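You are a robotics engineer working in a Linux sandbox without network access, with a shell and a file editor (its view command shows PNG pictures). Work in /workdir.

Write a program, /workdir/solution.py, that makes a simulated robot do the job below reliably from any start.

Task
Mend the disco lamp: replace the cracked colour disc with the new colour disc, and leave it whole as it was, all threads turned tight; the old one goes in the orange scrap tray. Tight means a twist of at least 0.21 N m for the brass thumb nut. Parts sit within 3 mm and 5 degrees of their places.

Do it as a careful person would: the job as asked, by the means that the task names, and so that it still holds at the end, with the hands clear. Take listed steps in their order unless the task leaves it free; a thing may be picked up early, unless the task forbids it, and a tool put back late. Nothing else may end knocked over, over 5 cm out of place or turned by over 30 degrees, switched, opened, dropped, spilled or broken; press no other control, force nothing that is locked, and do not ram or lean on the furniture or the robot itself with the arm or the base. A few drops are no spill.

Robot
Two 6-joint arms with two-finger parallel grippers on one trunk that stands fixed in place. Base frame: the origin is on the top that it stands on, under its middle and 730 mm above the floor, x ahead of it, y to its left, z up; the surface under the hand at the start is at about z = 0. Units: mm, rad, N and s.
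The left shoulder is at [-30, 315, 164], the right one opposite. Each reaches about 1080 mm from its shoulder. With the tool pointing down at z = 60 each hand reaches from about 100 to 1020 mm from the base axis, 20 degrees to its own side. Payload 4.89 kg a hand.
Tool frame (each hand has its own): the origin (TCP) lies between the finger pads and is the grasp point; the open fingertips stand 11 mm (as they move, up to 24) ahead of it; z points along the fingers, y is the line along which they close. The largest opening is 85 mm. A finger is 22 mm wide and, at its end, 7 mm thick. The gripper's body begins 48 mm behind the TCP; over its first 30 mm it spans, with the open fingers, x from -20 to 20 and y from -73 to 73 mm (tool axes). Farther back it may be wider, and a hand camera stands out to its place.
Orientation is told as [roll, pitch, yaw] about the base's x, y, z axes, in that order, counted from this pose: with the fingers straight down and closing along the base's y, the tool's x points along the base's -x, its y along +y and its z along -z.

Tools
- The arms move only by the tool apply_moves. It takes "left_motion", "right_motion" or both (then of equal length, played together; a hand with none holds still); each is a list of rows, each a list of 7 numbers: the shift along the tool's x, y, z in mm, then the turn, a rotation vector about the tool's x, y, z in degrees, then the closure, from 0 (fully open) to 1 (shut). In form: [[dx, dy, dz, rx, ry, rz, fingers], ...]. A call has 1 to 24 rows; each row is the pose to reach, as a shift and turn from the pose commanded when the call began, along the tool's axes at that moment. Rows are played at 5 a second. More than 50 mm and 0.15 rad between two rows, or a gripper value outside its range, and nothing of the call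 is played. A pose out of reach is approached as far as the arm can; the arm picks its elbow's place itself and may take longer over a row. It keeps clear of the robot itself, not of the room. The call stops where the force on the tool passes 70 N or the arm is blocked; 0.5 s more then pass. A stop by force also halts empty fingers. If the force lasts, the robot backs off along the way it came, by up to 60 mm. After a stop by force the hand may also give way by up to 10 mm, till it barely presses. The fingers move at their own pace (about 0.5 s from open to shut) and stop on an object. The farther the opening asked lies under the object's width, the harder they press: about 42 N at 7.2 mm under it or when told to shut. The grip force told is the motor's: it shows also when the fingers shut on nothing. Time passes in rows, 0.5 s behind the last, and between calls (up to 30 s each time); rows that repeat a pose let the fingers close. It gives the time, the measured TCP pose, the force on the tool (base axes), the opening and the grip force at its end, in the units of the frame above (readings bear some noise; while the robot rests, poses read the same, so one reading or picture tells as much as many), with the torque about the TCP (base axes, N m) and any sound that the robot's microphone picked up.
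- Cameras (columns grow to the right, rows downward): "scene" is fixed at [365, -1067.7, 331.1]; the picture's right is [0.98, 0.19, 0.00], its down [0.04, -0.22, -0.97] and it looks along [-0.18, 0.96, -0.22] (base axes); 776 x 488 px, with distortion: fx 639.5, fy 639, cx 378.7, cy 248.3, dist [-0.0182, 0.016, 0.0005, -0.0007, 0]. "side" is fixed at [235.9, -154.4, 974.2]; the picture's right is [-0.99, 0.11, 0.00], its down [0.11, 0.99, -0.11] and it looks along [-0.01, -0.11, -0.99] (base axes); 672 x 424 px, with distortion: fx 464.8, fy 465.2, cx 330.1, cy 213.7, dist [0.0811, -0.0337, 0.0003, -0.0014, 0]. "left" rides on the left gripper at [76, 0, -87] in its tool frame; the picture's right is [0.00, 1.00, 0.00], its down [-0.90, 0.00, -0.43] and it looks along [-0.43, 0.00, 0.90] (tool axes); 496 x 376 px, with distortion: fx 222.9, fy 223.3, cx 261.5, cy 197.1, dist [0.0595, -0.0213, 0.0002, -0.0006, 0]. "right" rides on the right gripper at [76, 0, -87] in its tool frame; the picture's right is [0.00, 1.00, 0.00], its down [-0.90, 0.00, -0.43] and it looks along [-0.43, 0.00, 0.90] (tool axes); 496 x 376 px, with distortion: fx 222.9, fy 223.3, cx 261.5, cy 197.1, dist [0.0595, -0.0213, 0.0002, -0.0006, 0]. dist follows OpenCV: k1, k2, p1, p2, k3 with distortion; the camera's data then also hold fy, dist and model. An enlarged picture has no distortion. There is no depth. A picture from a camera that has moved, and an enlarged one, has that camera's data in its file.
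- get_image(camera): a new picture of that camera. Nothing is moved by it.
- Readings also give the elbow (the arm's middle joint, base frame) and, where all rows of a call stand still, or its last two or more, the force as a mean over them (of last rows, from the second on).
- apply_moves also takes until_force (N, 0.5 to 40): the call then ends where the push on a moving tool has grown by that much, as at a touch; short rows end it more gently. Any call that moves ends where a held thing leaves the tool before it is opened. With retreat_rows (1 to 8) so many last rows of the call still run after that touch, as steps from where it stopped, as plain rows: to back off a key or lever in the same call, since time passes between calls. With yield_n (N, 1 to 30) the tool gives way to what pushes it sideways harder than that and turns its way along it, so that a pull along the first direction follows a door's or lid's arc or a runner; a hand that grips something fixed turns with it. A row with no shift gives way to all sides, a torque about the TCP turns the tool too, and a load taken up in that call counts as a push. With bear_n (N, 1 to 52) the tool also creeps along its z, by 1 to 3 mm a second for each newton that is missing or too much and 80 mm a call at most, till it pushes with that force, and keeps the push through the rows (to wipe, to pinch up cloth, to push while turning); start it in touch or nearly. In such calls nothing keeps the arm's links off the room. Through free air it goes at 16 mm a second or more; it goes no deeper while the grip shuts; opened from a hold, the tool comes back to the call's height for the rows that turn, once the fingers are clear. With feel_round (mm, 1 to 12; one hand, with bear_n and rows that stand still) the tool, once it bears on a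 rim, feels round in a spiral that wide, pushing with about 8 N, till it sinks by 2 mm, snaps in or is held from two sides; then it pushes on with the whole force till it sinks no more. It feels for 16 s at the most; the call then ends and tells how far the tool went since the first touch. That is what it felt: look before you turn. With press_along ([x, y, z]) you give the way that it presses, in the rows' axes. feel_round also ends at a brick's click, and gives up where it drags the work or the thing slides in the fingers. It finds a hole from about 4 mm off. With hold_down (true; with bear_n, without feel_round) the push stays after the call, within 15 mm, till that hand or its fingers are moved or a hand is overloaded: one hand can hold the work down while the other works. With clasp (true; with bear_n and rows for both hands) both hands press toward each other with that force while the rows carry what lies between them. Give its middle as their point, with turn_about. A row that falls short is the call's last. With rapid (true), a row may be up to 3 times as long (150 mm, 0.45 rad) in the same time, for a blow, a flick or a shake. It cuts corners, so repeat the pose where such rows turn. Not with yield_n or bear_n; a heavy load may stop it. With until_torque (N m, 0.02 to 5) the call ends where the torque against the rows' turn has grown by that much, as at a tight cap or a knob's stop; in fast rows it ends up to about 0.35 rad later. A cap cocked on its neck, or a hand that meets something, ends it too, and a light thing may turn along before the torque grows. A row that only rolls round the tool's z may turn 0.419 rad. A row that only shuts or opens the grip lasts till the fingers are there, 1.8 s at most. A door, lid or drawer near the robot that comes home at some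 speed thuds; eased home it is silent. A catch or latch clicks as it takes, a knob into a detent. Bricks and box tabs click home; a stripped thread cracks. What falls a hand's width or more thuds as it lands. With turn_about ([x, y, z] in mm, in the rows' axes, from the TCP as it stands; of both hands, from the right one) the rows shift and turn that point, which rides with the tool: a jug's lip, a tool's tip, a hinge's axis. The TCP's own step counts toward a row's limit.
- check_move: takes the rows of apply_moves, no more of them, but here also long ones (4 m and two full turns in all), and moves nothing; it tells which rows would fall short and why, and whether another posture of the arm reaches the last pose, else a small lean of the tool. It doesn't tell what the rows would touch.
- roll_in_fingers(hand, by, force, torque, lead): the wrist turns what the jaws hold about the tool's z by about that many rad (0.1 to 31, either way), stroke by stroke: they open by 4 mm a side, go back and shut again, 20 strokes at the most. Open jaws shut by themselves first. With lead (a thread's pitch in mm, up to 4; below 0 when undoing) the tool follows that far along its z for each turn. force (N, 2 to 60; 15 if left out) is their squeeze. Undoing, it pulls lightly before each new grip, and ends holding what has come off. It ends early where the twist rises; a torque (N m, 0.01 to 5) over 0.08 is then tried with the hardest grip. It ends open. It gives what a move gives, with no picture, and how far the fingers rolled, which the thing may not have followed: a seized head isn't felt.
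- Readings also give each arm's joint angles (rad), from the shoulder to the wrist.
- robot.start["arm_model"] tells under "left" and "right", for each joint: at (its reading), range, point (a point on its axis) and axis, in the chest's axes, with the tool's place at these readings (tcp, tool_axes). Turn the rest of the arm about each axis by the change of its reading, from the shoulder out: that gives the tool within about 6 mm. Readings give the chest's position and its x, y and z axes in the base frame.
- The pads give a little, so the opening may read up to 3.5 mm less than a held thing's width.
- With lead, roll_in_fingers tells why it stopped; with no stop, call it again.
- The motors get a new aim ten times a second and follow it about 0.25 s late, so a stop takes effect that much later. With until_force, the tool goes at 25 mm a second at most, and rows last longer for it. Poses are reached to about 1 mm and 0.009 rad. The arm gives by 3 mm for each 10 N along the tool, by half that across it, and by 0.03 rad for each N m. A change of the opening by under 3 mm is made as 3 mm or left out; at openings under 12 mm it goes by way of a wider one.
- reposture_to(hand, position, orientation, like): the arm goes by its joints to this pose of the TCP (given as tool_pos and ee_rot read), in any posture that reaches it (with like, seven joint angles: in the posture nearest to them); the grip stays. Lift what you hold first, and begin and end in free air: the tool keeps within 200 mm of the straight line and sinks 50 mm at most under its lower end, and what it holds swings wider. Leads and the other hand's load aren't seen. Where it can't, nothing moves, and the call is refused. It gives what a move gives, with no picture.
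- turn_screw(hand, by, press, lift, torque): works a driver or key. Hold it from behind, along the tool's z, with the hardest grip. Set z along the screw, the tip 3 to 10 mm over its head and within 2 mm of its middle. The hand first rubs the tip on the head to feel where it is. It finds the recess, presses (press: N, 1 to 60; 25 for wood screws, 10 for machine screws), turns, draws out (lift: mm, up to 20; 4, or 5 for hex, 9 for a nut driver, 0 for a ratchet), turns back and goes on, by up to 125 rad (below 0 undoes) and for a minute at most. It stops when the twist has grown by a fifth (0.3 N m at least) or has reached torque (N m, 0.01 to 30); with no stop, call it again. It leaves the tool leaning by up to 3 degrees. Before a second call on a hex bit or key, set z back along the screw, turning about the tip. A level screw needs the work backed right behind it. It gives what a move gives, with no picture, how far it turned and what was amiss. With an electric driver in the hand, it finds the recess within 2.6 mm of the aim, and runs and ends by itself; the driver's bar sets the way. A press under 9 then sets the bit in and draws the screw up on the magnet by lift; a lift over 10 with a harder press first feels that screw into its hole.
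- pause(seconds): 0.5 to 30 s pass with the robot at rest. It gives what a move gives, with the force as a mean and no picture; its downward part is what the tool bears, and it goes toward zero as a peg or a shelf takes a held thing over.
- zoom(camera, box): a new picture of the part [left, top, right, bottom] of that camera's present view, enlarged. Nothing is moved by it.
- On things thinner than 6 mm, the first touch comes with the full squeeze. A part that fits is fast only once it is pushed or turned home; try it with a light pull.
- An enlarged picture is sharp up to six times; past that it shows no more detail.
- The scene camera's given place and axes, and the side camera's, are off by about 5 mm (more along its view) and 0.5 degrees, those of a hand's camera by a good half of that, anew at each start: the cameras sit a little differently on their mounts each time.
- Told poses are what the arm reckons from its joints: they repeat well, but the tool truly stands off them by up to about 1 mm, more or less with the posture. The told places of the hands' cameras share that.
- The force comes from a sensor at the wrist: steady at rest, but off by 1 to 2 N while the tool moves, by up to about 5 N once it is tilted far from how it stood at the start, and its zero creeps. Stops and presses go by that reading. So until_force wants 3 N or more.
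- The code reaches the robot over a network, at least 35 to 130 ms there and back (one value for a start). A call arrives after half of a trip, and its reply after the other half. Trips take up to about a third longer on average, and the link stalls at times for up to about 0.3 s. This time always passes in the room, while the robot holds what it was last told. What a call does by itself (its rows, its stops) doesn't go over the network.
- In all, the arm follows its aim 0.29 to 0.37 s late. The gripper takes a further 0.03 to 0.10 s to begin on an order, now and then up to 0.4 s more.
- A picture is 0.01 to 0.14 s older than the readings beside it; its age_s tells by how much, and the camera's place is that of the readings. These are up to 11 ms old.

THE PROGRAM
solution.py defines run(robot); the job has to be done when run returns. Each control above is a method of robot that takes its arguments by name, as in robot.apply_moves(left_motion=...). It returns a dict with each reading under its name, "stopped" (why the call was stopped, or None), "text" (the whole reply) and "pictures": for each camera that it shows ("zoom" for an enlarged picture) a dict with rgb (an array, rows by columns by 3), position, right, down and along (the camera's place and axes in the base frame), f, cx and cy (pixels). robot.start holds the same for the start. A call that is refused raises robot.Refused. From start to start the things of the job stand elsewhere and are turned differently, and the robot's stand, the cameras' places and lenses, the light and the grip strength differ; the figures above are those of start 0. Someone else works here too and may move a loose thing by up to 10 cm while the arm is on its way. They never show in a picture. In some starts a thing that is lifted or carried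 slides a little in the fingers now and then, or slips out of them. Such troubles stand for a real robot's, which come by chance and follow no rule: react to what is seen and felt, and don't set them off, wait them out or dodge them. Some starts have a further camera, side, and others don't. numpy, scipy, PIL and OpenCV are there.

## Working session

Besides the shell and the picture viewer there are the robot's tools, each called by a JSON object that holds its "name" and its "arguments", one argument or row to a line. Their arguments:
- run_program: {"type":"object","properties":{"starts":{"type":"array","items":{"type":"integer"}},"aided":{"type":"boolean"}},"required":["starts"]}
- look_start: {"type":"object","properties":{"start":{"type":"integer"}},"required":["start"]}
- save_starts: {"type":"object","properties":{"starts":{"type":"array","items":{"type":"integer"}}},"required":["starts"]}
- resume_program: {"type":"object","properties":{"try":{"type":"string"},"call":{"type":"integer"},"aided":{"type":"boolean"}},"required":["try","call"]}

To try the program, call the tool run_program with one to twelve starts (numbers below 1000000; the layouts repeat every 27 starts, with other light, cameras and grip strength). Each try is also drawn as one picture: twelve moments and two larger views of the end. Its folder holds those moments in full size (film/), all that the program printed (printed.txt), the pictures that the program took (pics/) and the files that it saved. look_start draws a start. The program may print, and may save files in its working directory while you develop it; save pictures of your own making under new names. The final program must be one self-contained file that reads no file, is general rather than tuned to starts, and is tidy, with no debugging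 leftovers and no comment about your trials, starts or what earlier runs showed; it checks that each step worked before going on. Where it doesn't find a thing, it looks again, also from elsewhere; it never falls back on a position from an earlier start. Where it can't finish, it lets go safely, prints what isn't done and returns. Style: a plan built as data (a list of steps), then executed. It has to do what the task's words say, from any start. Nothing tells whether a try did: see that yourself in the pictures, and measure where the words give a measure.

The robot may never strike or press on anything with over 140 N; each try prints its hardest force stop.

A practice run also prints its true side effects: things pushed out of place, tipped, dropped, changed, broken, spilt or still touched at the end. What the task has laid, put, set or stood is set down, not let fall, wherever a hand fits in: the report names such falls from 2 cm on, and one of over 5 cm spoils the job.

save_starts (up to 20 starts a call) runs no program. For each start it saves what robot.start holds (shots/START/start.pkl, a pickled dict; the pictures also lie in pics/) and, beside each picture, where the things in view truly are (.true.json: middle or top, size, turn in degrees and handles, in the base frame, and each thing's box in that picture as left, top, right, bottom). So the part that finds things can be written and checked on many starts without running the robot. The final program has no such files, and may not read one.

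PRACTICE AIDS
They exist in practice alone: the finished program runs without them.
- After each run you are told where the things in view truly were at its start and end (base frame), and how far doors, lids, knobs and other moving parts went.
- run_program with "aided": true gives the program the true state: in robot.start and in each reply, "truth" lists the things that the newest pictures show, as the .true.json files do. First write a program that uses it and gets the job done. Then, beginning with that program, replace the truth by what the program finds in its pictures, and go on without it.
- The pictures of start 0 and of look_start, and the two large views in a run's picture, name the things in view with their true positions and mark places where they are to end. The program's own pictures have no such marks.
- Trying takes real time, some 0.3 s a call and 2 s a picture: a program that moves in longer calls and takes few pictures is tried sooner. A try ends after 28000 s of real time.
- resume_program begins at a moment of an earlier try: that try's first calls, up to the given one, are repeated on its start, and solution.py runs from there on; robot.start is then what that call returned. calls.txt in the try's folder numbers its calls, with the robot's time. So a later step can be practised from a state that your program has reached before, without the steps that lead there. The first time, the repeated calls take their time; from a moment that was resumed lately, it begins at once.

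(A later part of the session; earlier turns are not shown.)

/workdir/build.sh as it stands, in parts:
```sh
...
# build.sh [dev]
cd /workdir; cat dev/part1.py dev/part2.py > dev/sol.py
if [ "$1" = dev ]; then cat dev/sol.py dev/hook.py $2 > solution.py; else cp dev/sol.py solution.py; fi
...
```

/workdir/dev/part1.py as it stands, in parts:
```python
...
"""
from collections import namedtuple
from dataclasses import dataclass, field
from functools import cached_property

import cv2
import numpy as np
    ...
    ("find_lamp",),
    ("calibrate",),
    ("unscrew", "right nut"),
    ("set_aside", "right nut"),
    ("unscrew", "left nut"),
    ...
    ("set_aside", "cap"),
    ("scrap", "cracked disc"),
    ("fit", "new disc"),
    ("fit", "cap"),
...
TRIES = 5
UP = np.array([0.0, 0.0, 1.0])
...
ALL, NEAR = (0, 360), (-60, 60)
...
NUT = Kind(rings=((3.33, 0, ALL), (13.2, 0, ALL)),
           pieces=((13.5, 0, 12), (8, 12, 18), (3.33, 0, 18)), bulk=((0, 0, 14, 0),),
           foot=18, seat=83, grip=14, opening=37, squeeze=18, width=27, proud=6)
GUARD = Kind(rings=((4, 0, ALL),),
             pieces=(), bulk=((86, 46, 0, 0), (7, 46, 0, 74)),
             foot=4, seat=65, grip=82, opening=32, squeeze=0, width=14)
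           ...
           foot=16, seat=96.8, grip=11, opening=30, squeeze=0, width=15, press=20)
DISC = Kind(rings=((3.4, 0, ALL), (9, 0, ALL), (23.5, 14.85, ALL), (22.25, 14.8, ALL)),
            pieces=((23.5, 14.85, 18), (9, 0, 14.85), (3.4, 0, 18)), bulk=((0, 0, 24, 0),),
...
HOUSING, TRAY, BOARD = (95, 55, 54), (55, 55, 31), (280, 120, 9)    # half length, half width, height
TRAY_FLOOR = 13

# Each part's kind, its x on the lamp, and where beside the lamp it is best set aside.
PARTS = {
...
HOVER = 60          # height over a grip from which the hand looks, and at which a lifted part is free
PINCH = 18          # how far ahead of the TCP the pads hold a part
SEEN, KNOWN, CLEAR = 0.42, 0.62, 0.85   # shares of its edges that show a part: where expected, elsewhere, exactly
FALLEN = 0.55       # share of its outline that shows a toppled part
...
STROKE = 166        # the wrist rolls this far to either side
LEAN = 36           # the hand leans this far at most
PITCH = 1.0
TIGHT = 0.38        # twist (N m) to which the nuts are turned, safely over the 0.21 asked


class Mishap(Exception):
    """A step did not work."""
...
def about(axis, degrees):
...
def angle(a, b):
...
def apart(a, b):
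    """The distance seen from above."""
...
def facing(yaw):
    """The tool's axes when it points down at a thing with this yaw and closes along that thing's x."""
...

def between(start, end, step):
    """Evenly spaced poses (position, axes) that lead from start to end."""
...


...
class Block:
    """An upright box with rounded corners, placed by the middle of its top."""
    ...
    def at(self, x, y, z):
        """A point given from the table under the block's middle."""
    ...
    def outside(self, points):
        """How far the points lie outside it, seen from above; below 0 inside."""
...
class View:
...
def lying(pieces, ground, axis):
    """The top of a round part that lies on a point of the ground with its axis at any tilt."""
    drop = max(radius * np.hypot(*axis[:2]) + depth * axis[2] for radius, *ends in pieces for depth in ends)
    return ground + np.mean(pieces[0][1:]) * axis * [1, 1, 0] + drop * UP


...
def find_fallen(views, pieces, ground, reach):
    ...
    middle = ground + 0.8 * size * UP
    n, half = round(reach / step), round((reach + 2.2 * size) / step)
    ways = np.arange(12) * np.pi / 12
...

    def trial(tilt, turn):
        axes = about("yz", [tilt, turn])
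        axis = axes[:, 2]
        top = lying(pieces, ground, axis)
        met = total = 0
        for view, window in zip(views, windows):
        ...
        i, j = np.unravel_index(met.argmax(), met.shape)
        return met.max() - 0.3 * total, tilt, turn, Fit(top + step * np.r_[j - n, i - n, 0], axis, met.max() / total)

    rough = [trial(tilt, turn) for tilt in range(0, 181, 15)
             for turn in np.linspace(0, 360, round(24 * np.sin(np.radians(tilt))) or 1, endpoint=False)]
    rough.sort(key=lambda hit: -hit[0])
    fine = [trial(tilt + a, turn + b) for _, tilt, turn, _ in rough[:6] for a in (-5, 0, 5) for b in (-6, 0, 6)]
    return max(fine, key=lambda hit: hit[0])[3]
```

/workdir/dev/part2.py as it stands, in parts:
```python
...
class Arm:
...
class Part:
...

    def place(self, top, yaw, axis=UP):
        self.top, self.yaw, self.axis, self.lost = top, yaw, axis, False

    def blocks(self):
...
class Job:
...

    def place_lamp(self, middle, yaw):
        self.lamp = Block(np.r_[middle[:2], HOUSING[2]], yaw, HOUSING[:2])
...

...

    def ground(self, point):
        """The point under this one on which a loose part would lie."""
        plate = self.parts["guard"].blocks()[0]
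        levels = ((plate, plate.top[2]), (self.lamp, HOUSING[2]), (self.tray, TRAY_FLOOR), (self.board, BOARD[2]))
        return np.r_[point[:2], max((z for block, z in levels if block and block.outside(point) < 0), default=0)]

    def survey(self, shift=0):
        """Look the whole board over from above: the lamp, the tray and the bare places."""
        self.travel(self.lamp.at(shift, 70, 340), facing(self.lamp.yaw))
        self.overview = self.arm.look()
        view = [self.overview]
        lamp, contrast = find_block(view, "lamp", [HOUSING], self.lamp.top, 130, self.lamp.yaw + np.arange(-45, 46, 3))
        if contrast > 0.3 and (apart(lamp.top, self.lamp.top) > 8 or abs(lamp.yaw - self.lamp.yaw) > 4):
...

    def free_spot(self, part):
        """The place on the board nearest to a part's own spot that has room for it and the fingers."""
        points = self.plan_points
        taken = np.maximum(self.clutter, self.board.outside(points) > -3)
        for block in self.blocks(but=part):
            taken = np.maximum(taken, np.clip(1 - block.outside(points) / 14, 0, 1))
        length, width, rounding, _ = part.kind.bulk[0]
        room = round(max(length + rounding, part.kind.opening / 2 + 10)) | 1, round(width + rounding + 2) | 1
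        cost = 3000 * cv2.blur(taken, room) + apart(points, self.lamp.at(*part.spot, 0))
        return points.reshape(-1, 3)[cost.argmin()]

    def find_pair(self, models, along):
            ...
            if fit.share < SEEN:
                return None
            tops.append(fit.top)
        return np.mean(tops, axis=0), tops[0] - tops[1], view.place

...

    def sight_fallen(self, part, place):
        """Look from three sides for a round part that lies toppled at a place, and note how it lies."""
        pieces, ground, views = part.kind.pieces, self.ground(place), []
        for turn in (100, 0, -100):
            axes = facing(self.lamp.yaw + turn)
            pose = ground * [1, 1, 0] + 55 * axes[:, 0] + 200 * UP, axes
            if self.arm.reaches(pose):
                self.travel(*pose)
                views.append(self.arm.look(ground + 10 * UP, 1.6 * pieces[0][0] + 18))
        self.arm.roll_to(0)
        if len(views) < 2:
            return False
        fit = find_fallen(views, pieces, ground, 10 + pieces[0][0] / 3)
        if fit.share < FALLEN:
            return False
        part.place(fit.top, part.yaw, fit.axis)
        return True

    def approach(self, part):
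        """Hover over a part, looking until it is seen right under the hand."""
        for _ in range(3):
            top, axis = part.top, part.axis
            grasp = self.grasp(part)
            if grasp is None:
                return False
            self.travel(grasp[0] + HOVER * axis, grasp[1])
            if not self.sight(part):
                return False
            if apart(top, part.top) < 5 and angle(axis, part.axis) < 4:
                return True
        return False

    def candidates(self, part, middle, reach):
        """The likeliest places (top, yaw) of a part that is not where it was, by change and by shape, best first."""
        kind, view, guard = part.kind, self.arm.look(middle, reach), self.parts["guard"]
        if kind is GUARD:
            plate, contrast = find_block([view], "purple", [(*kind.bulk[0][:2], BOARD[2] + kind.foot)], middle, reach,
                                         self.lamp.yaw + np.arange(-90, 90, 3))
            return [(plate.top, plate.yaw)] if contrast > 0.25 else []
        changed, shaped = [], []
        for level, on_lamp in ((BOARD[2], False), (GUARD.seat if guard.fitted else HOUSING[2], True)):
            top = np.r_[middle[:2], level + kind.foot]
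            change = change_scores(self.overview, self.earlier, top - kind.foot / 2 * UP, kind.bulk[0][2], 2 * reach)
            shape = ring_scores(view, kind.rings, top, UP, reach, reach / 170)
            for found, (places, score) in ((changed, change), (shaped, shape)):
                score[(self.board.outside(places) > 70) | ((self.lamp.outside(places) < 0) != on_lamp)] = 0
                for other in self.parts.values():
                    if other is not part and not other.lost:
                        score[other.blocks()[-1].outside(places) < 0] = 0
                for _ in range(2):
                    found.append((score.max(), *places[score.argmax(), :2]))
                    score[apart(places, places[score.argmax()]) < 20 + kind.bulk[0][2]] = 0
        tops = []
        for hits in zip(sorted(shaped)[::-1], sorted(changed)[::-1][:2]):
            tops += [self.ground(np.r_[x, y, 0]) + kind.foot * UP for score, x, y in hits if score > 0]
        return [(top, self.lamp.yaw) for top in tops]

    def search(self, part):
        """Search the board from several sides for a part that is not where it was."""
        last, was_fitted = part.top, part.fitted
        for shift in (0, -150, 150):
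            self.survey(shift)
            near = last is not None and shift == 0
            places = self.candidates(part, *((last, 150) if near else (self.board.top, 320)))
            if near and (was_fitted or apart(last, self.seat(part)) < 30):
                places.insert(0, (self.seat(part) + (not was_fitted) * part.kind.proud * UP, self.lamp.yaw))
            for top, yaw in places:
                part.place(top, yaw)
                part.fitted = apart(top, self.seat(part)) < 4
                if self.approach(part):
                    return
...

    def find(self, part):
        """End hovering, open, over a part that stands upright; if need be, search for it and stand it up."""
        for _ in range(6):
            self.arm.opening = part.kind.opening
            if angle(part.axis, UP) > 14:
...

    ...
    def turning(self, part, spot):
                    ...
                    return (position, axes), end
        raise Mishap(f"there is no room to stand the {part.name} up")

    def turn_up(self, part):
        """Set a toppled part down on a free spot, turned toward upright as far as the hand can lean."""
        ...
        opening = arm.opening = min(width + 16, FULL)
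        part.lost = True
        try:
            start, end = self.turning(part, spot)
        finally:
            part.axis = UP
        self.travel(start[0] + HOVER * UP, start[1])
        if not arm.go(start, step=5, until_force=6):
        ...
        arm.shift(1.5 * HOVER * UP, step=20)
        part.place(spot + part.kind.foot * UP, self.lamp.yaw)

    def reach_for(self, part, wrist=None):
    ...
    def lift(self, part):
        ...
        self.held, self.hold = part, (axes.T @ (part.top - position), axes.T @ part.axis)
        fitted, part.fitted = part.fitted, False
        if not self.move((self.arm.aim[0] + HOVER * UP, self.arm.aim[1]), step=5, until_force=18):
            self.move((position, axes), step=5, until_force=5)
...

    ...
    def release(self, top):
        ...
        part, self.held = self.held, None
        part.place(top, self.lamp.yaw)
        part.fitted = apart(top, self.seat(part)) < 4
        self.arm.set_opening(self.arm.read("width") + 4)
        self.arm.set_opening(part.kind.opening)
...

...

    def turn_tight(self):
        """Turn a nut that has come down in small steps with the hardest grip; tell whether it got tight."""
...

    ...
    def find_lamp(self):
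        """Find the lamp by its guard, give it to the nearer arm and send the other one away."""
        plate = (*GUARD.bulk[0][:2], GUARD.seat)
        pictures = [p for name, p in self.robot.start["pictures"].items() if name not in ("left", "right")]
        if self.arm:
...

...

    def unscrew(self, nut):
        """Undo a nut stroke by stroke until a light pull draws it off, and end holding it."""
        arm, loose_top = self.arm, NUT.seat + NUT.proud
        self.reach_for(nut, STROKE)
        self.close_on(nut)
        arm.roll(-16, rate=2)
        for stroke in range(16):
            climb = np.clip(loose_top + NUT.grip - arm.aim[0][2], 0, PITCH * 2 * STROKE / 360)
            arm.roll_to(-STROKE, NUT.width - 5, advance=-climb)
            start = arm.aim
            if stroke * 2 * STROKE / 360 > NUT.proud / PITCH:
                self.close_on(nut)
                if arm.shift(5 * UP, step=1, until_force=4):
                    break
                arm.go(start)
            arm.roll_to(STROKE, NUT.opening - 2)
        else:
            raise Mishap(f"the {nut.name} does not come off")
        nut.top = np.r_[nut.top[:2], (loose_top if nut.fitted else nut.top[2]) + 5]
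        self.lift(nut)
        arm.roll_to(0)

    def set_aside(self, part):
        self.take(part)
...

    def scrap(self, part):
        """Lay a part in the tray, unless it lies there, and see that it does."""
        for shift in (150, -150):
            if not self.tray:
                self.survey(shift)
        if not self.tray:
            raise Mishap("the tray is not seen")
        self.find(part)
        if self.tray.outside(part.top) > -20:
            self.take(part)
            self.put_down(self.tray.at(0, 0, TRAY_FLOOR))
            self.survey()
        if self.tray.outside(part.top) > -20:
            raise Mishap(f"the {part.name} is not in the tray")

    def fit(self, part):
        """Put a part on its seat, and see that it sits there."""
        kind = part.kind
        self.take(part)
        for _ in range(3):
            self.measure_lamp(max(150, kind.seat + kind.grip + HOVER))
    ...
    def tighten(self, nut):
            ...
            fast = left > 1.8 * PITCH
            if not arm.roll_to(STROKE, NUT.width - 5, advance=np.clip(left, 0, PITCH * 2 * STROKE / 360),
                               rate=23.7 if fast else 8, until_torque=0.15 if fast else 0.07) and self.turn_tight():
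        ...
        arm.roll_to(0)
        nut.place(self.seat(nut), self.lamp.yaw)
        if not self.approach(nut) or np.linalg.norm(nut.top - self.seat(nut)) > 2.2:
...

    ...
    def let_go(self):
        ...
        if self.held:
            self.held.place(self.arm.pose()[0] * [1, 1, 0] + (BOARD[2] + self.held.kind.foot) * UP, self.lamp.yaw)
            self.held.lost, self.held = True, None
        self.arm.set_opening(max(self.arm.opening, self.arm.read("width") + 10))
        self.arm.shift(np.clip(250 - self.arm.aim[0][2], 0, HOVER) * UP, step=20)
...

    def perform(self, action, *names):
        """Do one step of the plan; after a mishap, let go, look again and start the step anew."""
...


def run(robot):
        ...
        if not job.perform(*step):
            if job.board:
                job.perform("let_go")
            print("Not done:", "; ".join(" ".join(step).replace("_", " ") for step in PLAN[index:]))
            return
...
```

```bash
cd /workdir && cp dev/part1.py dev/part1_v2.py && cp dev/part2.py dev/part2_v2.py && python3 - <<'E'
import re
def sub(s, a, b):
    assert s.count(a) == 1, (s.count(a), a)
    return s.replace(a, b)
def method(s, name, new):
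    m = re.search(r'    def %s\(self.*?(?=\n    def |\n    # |\n\n\n|\Z)' % name, s, re.S)
    assert m, name
    tail = '\n' if m.group(0).endswith('\n') else ''
    return s[:m.start()] + new.strip('\n') + tail + s[m.end():]
p = open('dev/part1.py').read()
p = sub(p, 'from collections import namedtuple\n', 'from collections import namedtuple\nfrom contextlib import suppress\n')
p = sub(p, '''    ("calibrate",),
''', '''    ("calibrate",),
    ("find", "new disc"),
''')
p = sub(p, '''    ("scrap", "cracked disc"),
    ("inspect",),''', '''    ("check_scrap", "cracked disc"),
    ("inspect",),''')
p = sub(p, '(9, 0, ALL), (23.5, 14.85, ALL), (22.25, 14.8, ALL))', '(9, 0, ALL), (22.25, 14.8, ALL))')
p = sub(p, 'SEEN, KNOWN, CLEAR = 0.42, 0.62, 0.85', 'SEEN, KNOWN, CLEAR = 0.42, 0.66, 0.85')
p = sub(p, '''PITCH = 1.0
''', '''PITCH = 1.0
TRAVEL = PITCH * 2 * STROKE / 360       # how far a nut goes in one stroke
''')
p = sub(p, '''    drop = max(radius * np.hypot(*axis[:2]) + depth * axis[2] for radius, *ends in pieces for depth in ends)
    return ground + np.mean(pieces[0][1:]) * axis * [1, 1, 0] + drop * UP
''', '''    radii, depths = np.array(pieces)[:, :1], np.array(pieces)[:, 1:]
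    drop = np.max(radii * np.hypot(*axis[:2]) + depths * axis[2])
    return ground + (depths.min() + depths.max()) / 2 * axis * [1, 1, 0] + drop * UP
''')
p = sub(p, 'round((reach + 2.2 * size) / step)', 'round((reach + 2.2 * size + 12) / step)')
p = sub(p, '''    def trial(tilt, turn):
        axes = about("yz", [tilt, turn])
        axis = axes[:, 2]
        top = lying(pieces, ground, axis)
''', '''    def trial(tilt, turn, rise):
        axes = about("yz", [tilt, turn])
        axis = axes[:, 2]
        top = lying(pieces, ground + rise * UP, axis)
''')
p = sub(p, '''        return met.max() - 0.3 * total, tilt, turn, Fit(top + step * np.r_[j - n, i - n, 0], axis, met.max() / total)

    rough = [trial(tilt, turn) for tilt in range(0, 181, 15)
''', '''        fit = Fit(top + step * np.r_[j - n, i - n, 0], axis, met.max() / total)
        return met.max() - 0.3 * total, fit, np.array([tilt, turn, rise])

    rough = [trial(tilt, turn, rise) for rise in (-6, 0, 6) for tilt in range(0, 181, 15)
''')
p = sub(p, '''    fine = [trial(tilt + a, turn + b) for _, tilt, turn, _ in rough[:6] for a in (-5, 0, 5) for b in (-6, 0, 6)]
    return max(fine, key=lambda hit: hit[0])[3]''', '''    fine = [trial(*lie + change) for *_, lie in rough[:6] for change in product((-5, 0, 5), (-6, 0, 6), (-2, 0, 2))]
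    return max(fine, key=lambda hit: hit[0])[1]''')
p = sub(p, 'from functools import cached_property\n', 'from functools import cached_property\nfrom itertools import product\n')
p = sub(p, '''def between(start, end, step):''', '''def distinct(points, gap):
    """The points that lie more than gap from all before them."""
    return [point for i, point in enumerate(points) if all(apart(point, other) > gap for other in points[:i])]


def between(start, end, step):''')
open('dev/part1.py', 'w').write(p)

s = open('dev/part2.py').read()
s = sub(s, '''    def place(self, top, yaw, axis=UP):
        self.top, self.yaw, self.axis, self.lost = top, yaw, axis, False
''', '''    def suspect(self, top, yaw):
        """Take it to stand at a place where it has yet to be seen."""
        self.top, self.yaw, self.axis, self.fitted, self.lost = top, yaw, UP, False, True
''')
s = method(s, 'place_lamp', '''
    def note(self, part, top, yaw, axis=UP):
        """Note where a part is."""
        part.top, part.yaw, part.axis, part.lost = top, yaw, axis, False
        part.fitted = apart(top, self.seat(part)) < 10 and abs(top[2] - part.kind.seat) < 15

    def place_lamp(self, middle, yaw):
        self.lamp = Block(np.r_[middle[:2], HOUSING[2]], yaw, HOUSING[:2])
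        for part in self.parts.values():
            if part.fitted:
                self.note(part, self.lamp.at(part.x, 0, part.kind.seat if part.top is None else part.top[2]), yaw)
''')
s = method(s, 'ground', '''
    def ground(self, point):
        """The point under this one on which a loose part would lie."""
        guard = self.parts["guard"]
        plate = None if guard.lost else guard.blocks()[0]
        levels = ((plate, guard.top[2]), (self.lamp, HOUSING[2]), (self.tray, TRAY_FLOOR), (self.board, BOARD[2]))
        return np.r_[point[:2], max((z for block, z in levels if block and block.outside(point) < 0), default=0)]

    def occupied(self, points):
        """Whether the points lie in something known that is too narrow to bear a part."""
        return np.any([block.outside(points) < 0 for block in self.blocks() if min(block.half) < 20], axis=0)
''')
s = method(s, 'free_spot', '''
    def free_spot(self, part):
        """The place on the board nearest to a part's own spot that has room for it and the fingers."""
        points, (length, width, rounding, _) = self.plan_points, part.kind.bulk[0]
        gap = np.min([block.outside(points) for block in self.blocks(but=part)], axis=0)
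        taken = np.max([self.clutter, self.board.outside(points) > -3, np.clip(1 - gap / 14, 0, 1)], axis=0)
        room = round(max(length + rounding, part.kind.opening / 2 + 10)) | 1, round(width + rounding + 2) | 1
        clash = cv2.dilate(np.float32(gap < 0), np.ones(room[::-1]))
        cost = 3000 * cv2.blur(taken, room) + 1000 * clash + apart(points, self.lamp.at(*part.spot, 0))
        return points.reshape(-1, 3)[cost.argmin()]
''')
s = method(s, 'sight', '''
    def sight_plate(self, guard):
        """Look for the guard where it should be, and note where it is."""
        plate, contrast = find_block([self.arm.look()], "purple", [(*PLATE, guard.top[2])], guard.top, 12,
                                     guard.yaw + np.arange(-8, 9), 1)
        if contrast < 0.3:
            return False
        seated = apart(plate.top, self.lamp.top) < 6
        self.note(guard, *((self.seat(guard), self.lamp.yaw) if seated else (plate.top, plate.yaw)))
        return True

    def sight(self, part):
        """Look for a part where it should stand, and note where it is."""
        kind = part.kind
        if kind is GUARD:
            return self.sight_plate(part)
        view = self.arm.look(part.top - 0.3 * kind.foot * UP, kind.bulk[0][2] + 15)
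        axes = [UP] + [about("yz", [tilt, turn]) @ UP for tilt, count in ((5, 6), (10, 12))
                       for turn in np.arange(count) * 360 / count]
        others = [(part.top + rise * UP, axis) for rise in (-9, -4, 0, 4, 9) for axis in axes]
        fit = measure(view, kind.rings, part.top, part.axis, others, 11)
        if fit.share < (KNOWN if part.lost else SEEN) or self.mistaken(part, fit.top):
            return False
        self.note(part, fit.top, part.yaw, fit.axis)
        return True

    def mistaken(self, part, top):
        """Whether what is seen at a place is the other part of the same kind."""
        return any(other.kind is part.kind and apart(other.top, top) < part.kind.bulk[0][2]
                   for other in self.parts.values() if not (other is part or other.lost))
''')
s = method(s, 'sight_fallen', '''
    def sight_fallen(self, part, place):
        """Look from several sides at how a round part would lie at a place."""
        pieces, ground, views = part.kind.pieces, self.ground(place), []
        for turn in (90, 30, -30, -90):
            axes = facing(self.lamp.yaw + turn)
            pose = ground * [1, 1, 0] + 55 * axes[:, 0] + 200 * UP, axes
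            if self.arm.reaches(pose):
                self.travel(*pose)
                views.append(self.arm.look(ground + 10 * UP, 1.6 * pieces[0][0] + 18))
        self.arm.roll_to(0)
        if len(views) < 2:
            return Fit(ground, UP, 0)
        fit = find_fallen(views, pieces, ground, 10 + pieces[0][0] / 3)
        return fit._replace(share=0) if self.mistaken(part, fit.top) else fit
''')
s = method(s, 'approach', '''
    def approach(self, part):
        """Hover over a part, looking until it is seen right under the hand."""
        for _ in range(3):
            top, axis = part.top, part.axis
            position, axes = self.grasp(part) or (top + part.kind.grip * UP, facing(part.yaw))
            if not self.arm.reaches((position + HOVER * axis, axes)):
                return False
            self.travel(position + HOVER * axis, axes)
            if not self.sight(part):
                return False
            if apart(top, part.top) < 5 and angle(axis, part.axis) < 4:
                return True
        return False

    def stands_at(self, part, top, yaw):
        """Go and see whether a lost part stands at a place."""
        part.suspect(top, yaw)
        if self.approach(part):
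            return True
        part.suspect(top, yaw)
        return False
''')
s = method(s, 'candidates', '''
    def candidates(self, part, middle, reach):
        """The two likeliest places of a lost round part by what has changed, and the two likeliest by its shape."""
        kind, view, changed, shaped = part.kind, self.arm.look(middle, reach), [], []
        for level, on_lamp in ((BOARD[2], False), (self.ground(self.lamp.top)[2], True)):
            top = np.r_[middle[:2], level + kind.foot]
            change = change_scores(self.overview, self.earlier, top - kind.foot / 2 * UP, kind.bulk[0][2], 2 * reach)
            shape = ring_scores(view, kind.rings, top, UP, reach, reach / 170)
            for hits, (places, score) in ((changed, change), (shaped, shape)):
                score[(self.board.outside(places) > 70) | ((self.lamp.outside(places) < 0) != on_lamp)] = 0
                score[self.occupied(places)] = 0
                for _ in range(2):
                    hits.append((score.max(), *places[score.argmax()]))
                    score[apart(places, places[score.argmax()]) < 20 + kind.bulk[0][2]] = 0
        return [[self.ground(np.array(place)) + kind.foot * UP for score, *place in sorted(hits)[:-3:-1] if score > 0]
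                for hits in (changed, shaped)]

    def search_round(self, part, middle, reach):
        """Search round a point for a round part, first standing and then toppled."""
        changed, shaped = self.candidates(part, middle, reach)
        if any(self.stands_at(part, top, self.lamp.yaw) for top in distinct(shaped[:1] + changed + shaped[1:], 6)):
            return True
        fit = max((self.sight_fallen(part, place) for place in distinct(changed + [middle], 10)),
                  key=lambda fit: fit.share)
        if fit.share >= FALLEN:
            self.note(part, fit.top, self.lamp.yaw, fit.axis)
        return fit.share >= FALLEN

    def search_plate(self, guard, middle, reach):
        """Search round a point for the guard, on the board and on the lamp."""
        for level, on_lamp in ((BOARD[2] + GUARD.foot, False), (GUARD.seat, True)):
            plate, contrast = find_block([self.overview], "purple", [(*PLATE, level)], middle, reach,
                                         self.lamp.yaw + np.arange(-90, 90, 3))
            if contrast > 0.25 and (self.lamp.outside(plate.top) < 0) == on_lamp:
                if self.stands_at(guard, plate.top, plate.yaw):
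                    return True
        return False
''')
s = method(s, 'search', '''
    def search(self, part):
        """Search for a part that is not where it was: on its seat, near its last place, then all over the board."""
        last, search = part.top, self.search_plate if part.kind is GUARD else self.search_round
        if last is not None and self.stands_at(part, self.seat(part) + part.kind.proud * UP, self.lamp.yaw):
            return
        for shift in (0, -150, 150):
            self.survey(shift)
            if search(part, *((last, 150) if last is not None and not shift else (self.board.top, 320))):
                return
        part.suspect(last, self.lamp.yaw)
        raise Mishap(f"the {part.name} is not found")
''')
s = sub(s, '''        for _ in range(6):
            self.arm.opening = part.kind.opening''', '''        for _ in range(12):
            self.arm.opening = part.kind.opening''')
s = sub(s, '''        part.lost = True
        try:
            start, end = self.turning(part, spot)
        finally:
            part.axis = UP
''', '''        ways = self.turning(part, spot)
        part.suspect(part.top, part.yaw)
        if not ways:
            raise Mishap(f"there is no room to stand the {part.name} up")
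        start, end = ways
''')
s = sub(s, '''        raise Mishap(f"there is no room to stand the {part.name} up")

    def turn_up''', '''        return None

    def turn_up''')
s = sub(s, '''        part.place(spot + part.kind.foot * UP, self.lamp.yaw)
''', '''        self.stands_at(part, spot + part.kind.foot * UP, self.lamp.yaw)
''')
s = sub(s, '''        fitted, part.fitted = part.fitted, False
''', '''        self.clutter[part.blocks()[0].outside(self.plan_points) < 20] = 0
        fitted, part.fitted = part.fitted, False
''')
s = sub(s, '''        part.place(top, self.lamp.yaw)
        part.fitted = apart(top, self.seat(part)) < 4
''', '''        self.note(part, top, self.lamp.yaw)
''')
s = sub(s, '''    def turn_tight(self):''', '''    def comes_off(self, nut):
        """Pull lightly at a nut; tell whether it follows."""
        start = self.arm.aim
        self.close_on(nut)
        if self.arm.shift(5 * UP, step=1, until_force=4):
            return True
        self.arm.go(start)
        return False

    def turn_tight(self):''')
s = sub(s, '''        plate = (*GUARD.bulk[0][:2], GUARD.seat)
''', '''        plate = (*PLATE, GUARD.seat)
''')
s = method(s, 'unscrew', '''
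    def unscrew(self, nut):
        """Undo a nut stroke by stroke until a light pull draws it off, and end holding it."""
        arm = self.arm
        self.reach_for(nut, STROKE)
        self.close_on(nut)
        arm.roll(-16, rate=2)
        loose_top = NUT.seat + NUT.proud if nut.fitted else nut.top[2]
        thread = loose_top - nut.top[2]
        strokes = int((thread + PITCH) / TRAVEL) + 1 if thread > PITCH else 0
        for stroke in range(strokes + 8):
            if stroke >= strokes and self.comes_off(nut):
                break
            if stroke:
                arm.roll_to(STROKE, NUT.opening - 2)
            climb = np.clip(loose_top + NUT.grip - arm.aim[0][2], 0, TRAVEL)
            arm.roll_to(-STROKE, NUT.width - 5, advance=-climb, until_torque=0.15)
        else:
            raise Mishap(f"the {nut.name} does not come off")
        nut.top = np.r_[nut.top[:2], loose_top + 5]
        self.lift(nut)
        arm.roll_to(0)
''')
s = method(s, 'scrap', '''
    def scrap(self, part):
        """Lay a part in the tray."""
        for shift in (150, -150):
            if not self.tray:
                self.survey(shift)
        if not self.tray:
            raise Mishap("the tray is not seen")
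        self.take(part)
        self.put_down(self.tray.at(0, 0, TRAY_FLOOR))
        self.survey()
        if self.tray.outside(part.top) > -20:
            raise Mishap(f"the {part.name} is not in the tray")

    def check_scrap(self, part):
        """See that a part still lies in the tray, and if not, put it back."""
        self.find(part)
        if self.tray.outside(part.top) > -15:
            self.scrap(part)
''')
s = sub(s, 'advance=np.clip(left, 0, PITCH * 2 * STROKE / 360),', 'advance=np.clip(left, 0, TRAVEL),')
s = sub(s, 'nut.place(self.seat(nut), self.lamp.yaw)', 'self.note(nut, self.seat(nut), self.lamp.yaw)')
s = sub(s, '''            self.held.place(self.arm.pose()[0] * [1, 1, 0] + (BOARD[2] + self.held.kind.foot) * UP, self.lamp.yaw)
            self.held.lost, self.held = True, None
''', '''            self.held.suspect(self.ground(self.arm.pose()[0]) + self.held.kind.foot * UP, self.lamp.yaw)
            self.held = None
''')
s = sub(s, '''    def perform(self, action, *names):''', '''    def give_up(self):
        for _ in range(TRIES if self.board else 0):
            with suppress(Mishap, self.robot.Refused):
                return self.let_go()

    def perform(self, action, *names):''')
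s = sub(s, '''            if job.board:
                job.perform("let_go")
''', '''            job.give_up()
''')
open('dev/part2.py', 'w').write(s)
p = open('dev/part1.py').read()
p = sub(p, 'TRAY_FLOOR = 13\n', 'TRAY_FLOOR = 13\nPLATE = GUARD.bulk[0][:2]\n')
open('dev/part1.py', 'w').write(p)
E
grep -n "\.place(" dev/part2.py; sed -n '/def search(self/,/# Carrying/p' dev/part2.py; awk 'length>120' dev/part1.py dev/part2.py
```

```text
    def search(self, part):
        """Search for a part that is not where it was: on its seat, near its last place, then all over the board."""
        last, search = part.top, self.search_plate if part.kind is GUARD else self.search_round
        if last is not None and self.stands_at(part, self.seat(part) + part.kind.proud * UP, self.lamp.yaw):
            return
        for shift in (0, -150, 150):
            self.survey(shift)
            if search(part, *((last, 150) if last is not None and not shift else (self.board.top, 320))):
                return
        part.suspect(last, self.lamp.yaw)
        raise Mishap(f"the {part.name} is not found")

    def find(self, part):
        """End hovering, open, over a part that stands upright; if need be, search for it and stand it up."""
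        for _ in range(12):
            self.arm.opening = part.kind.opening
            if angle(part.axis, UP) > 14:
                self.turn_up(part)
            elif not part.lost and self.approach(part):
                return
            else:
                self.search(part)
        raise Mishap(f"the {part.name} does not stand")

    # Carrying
```

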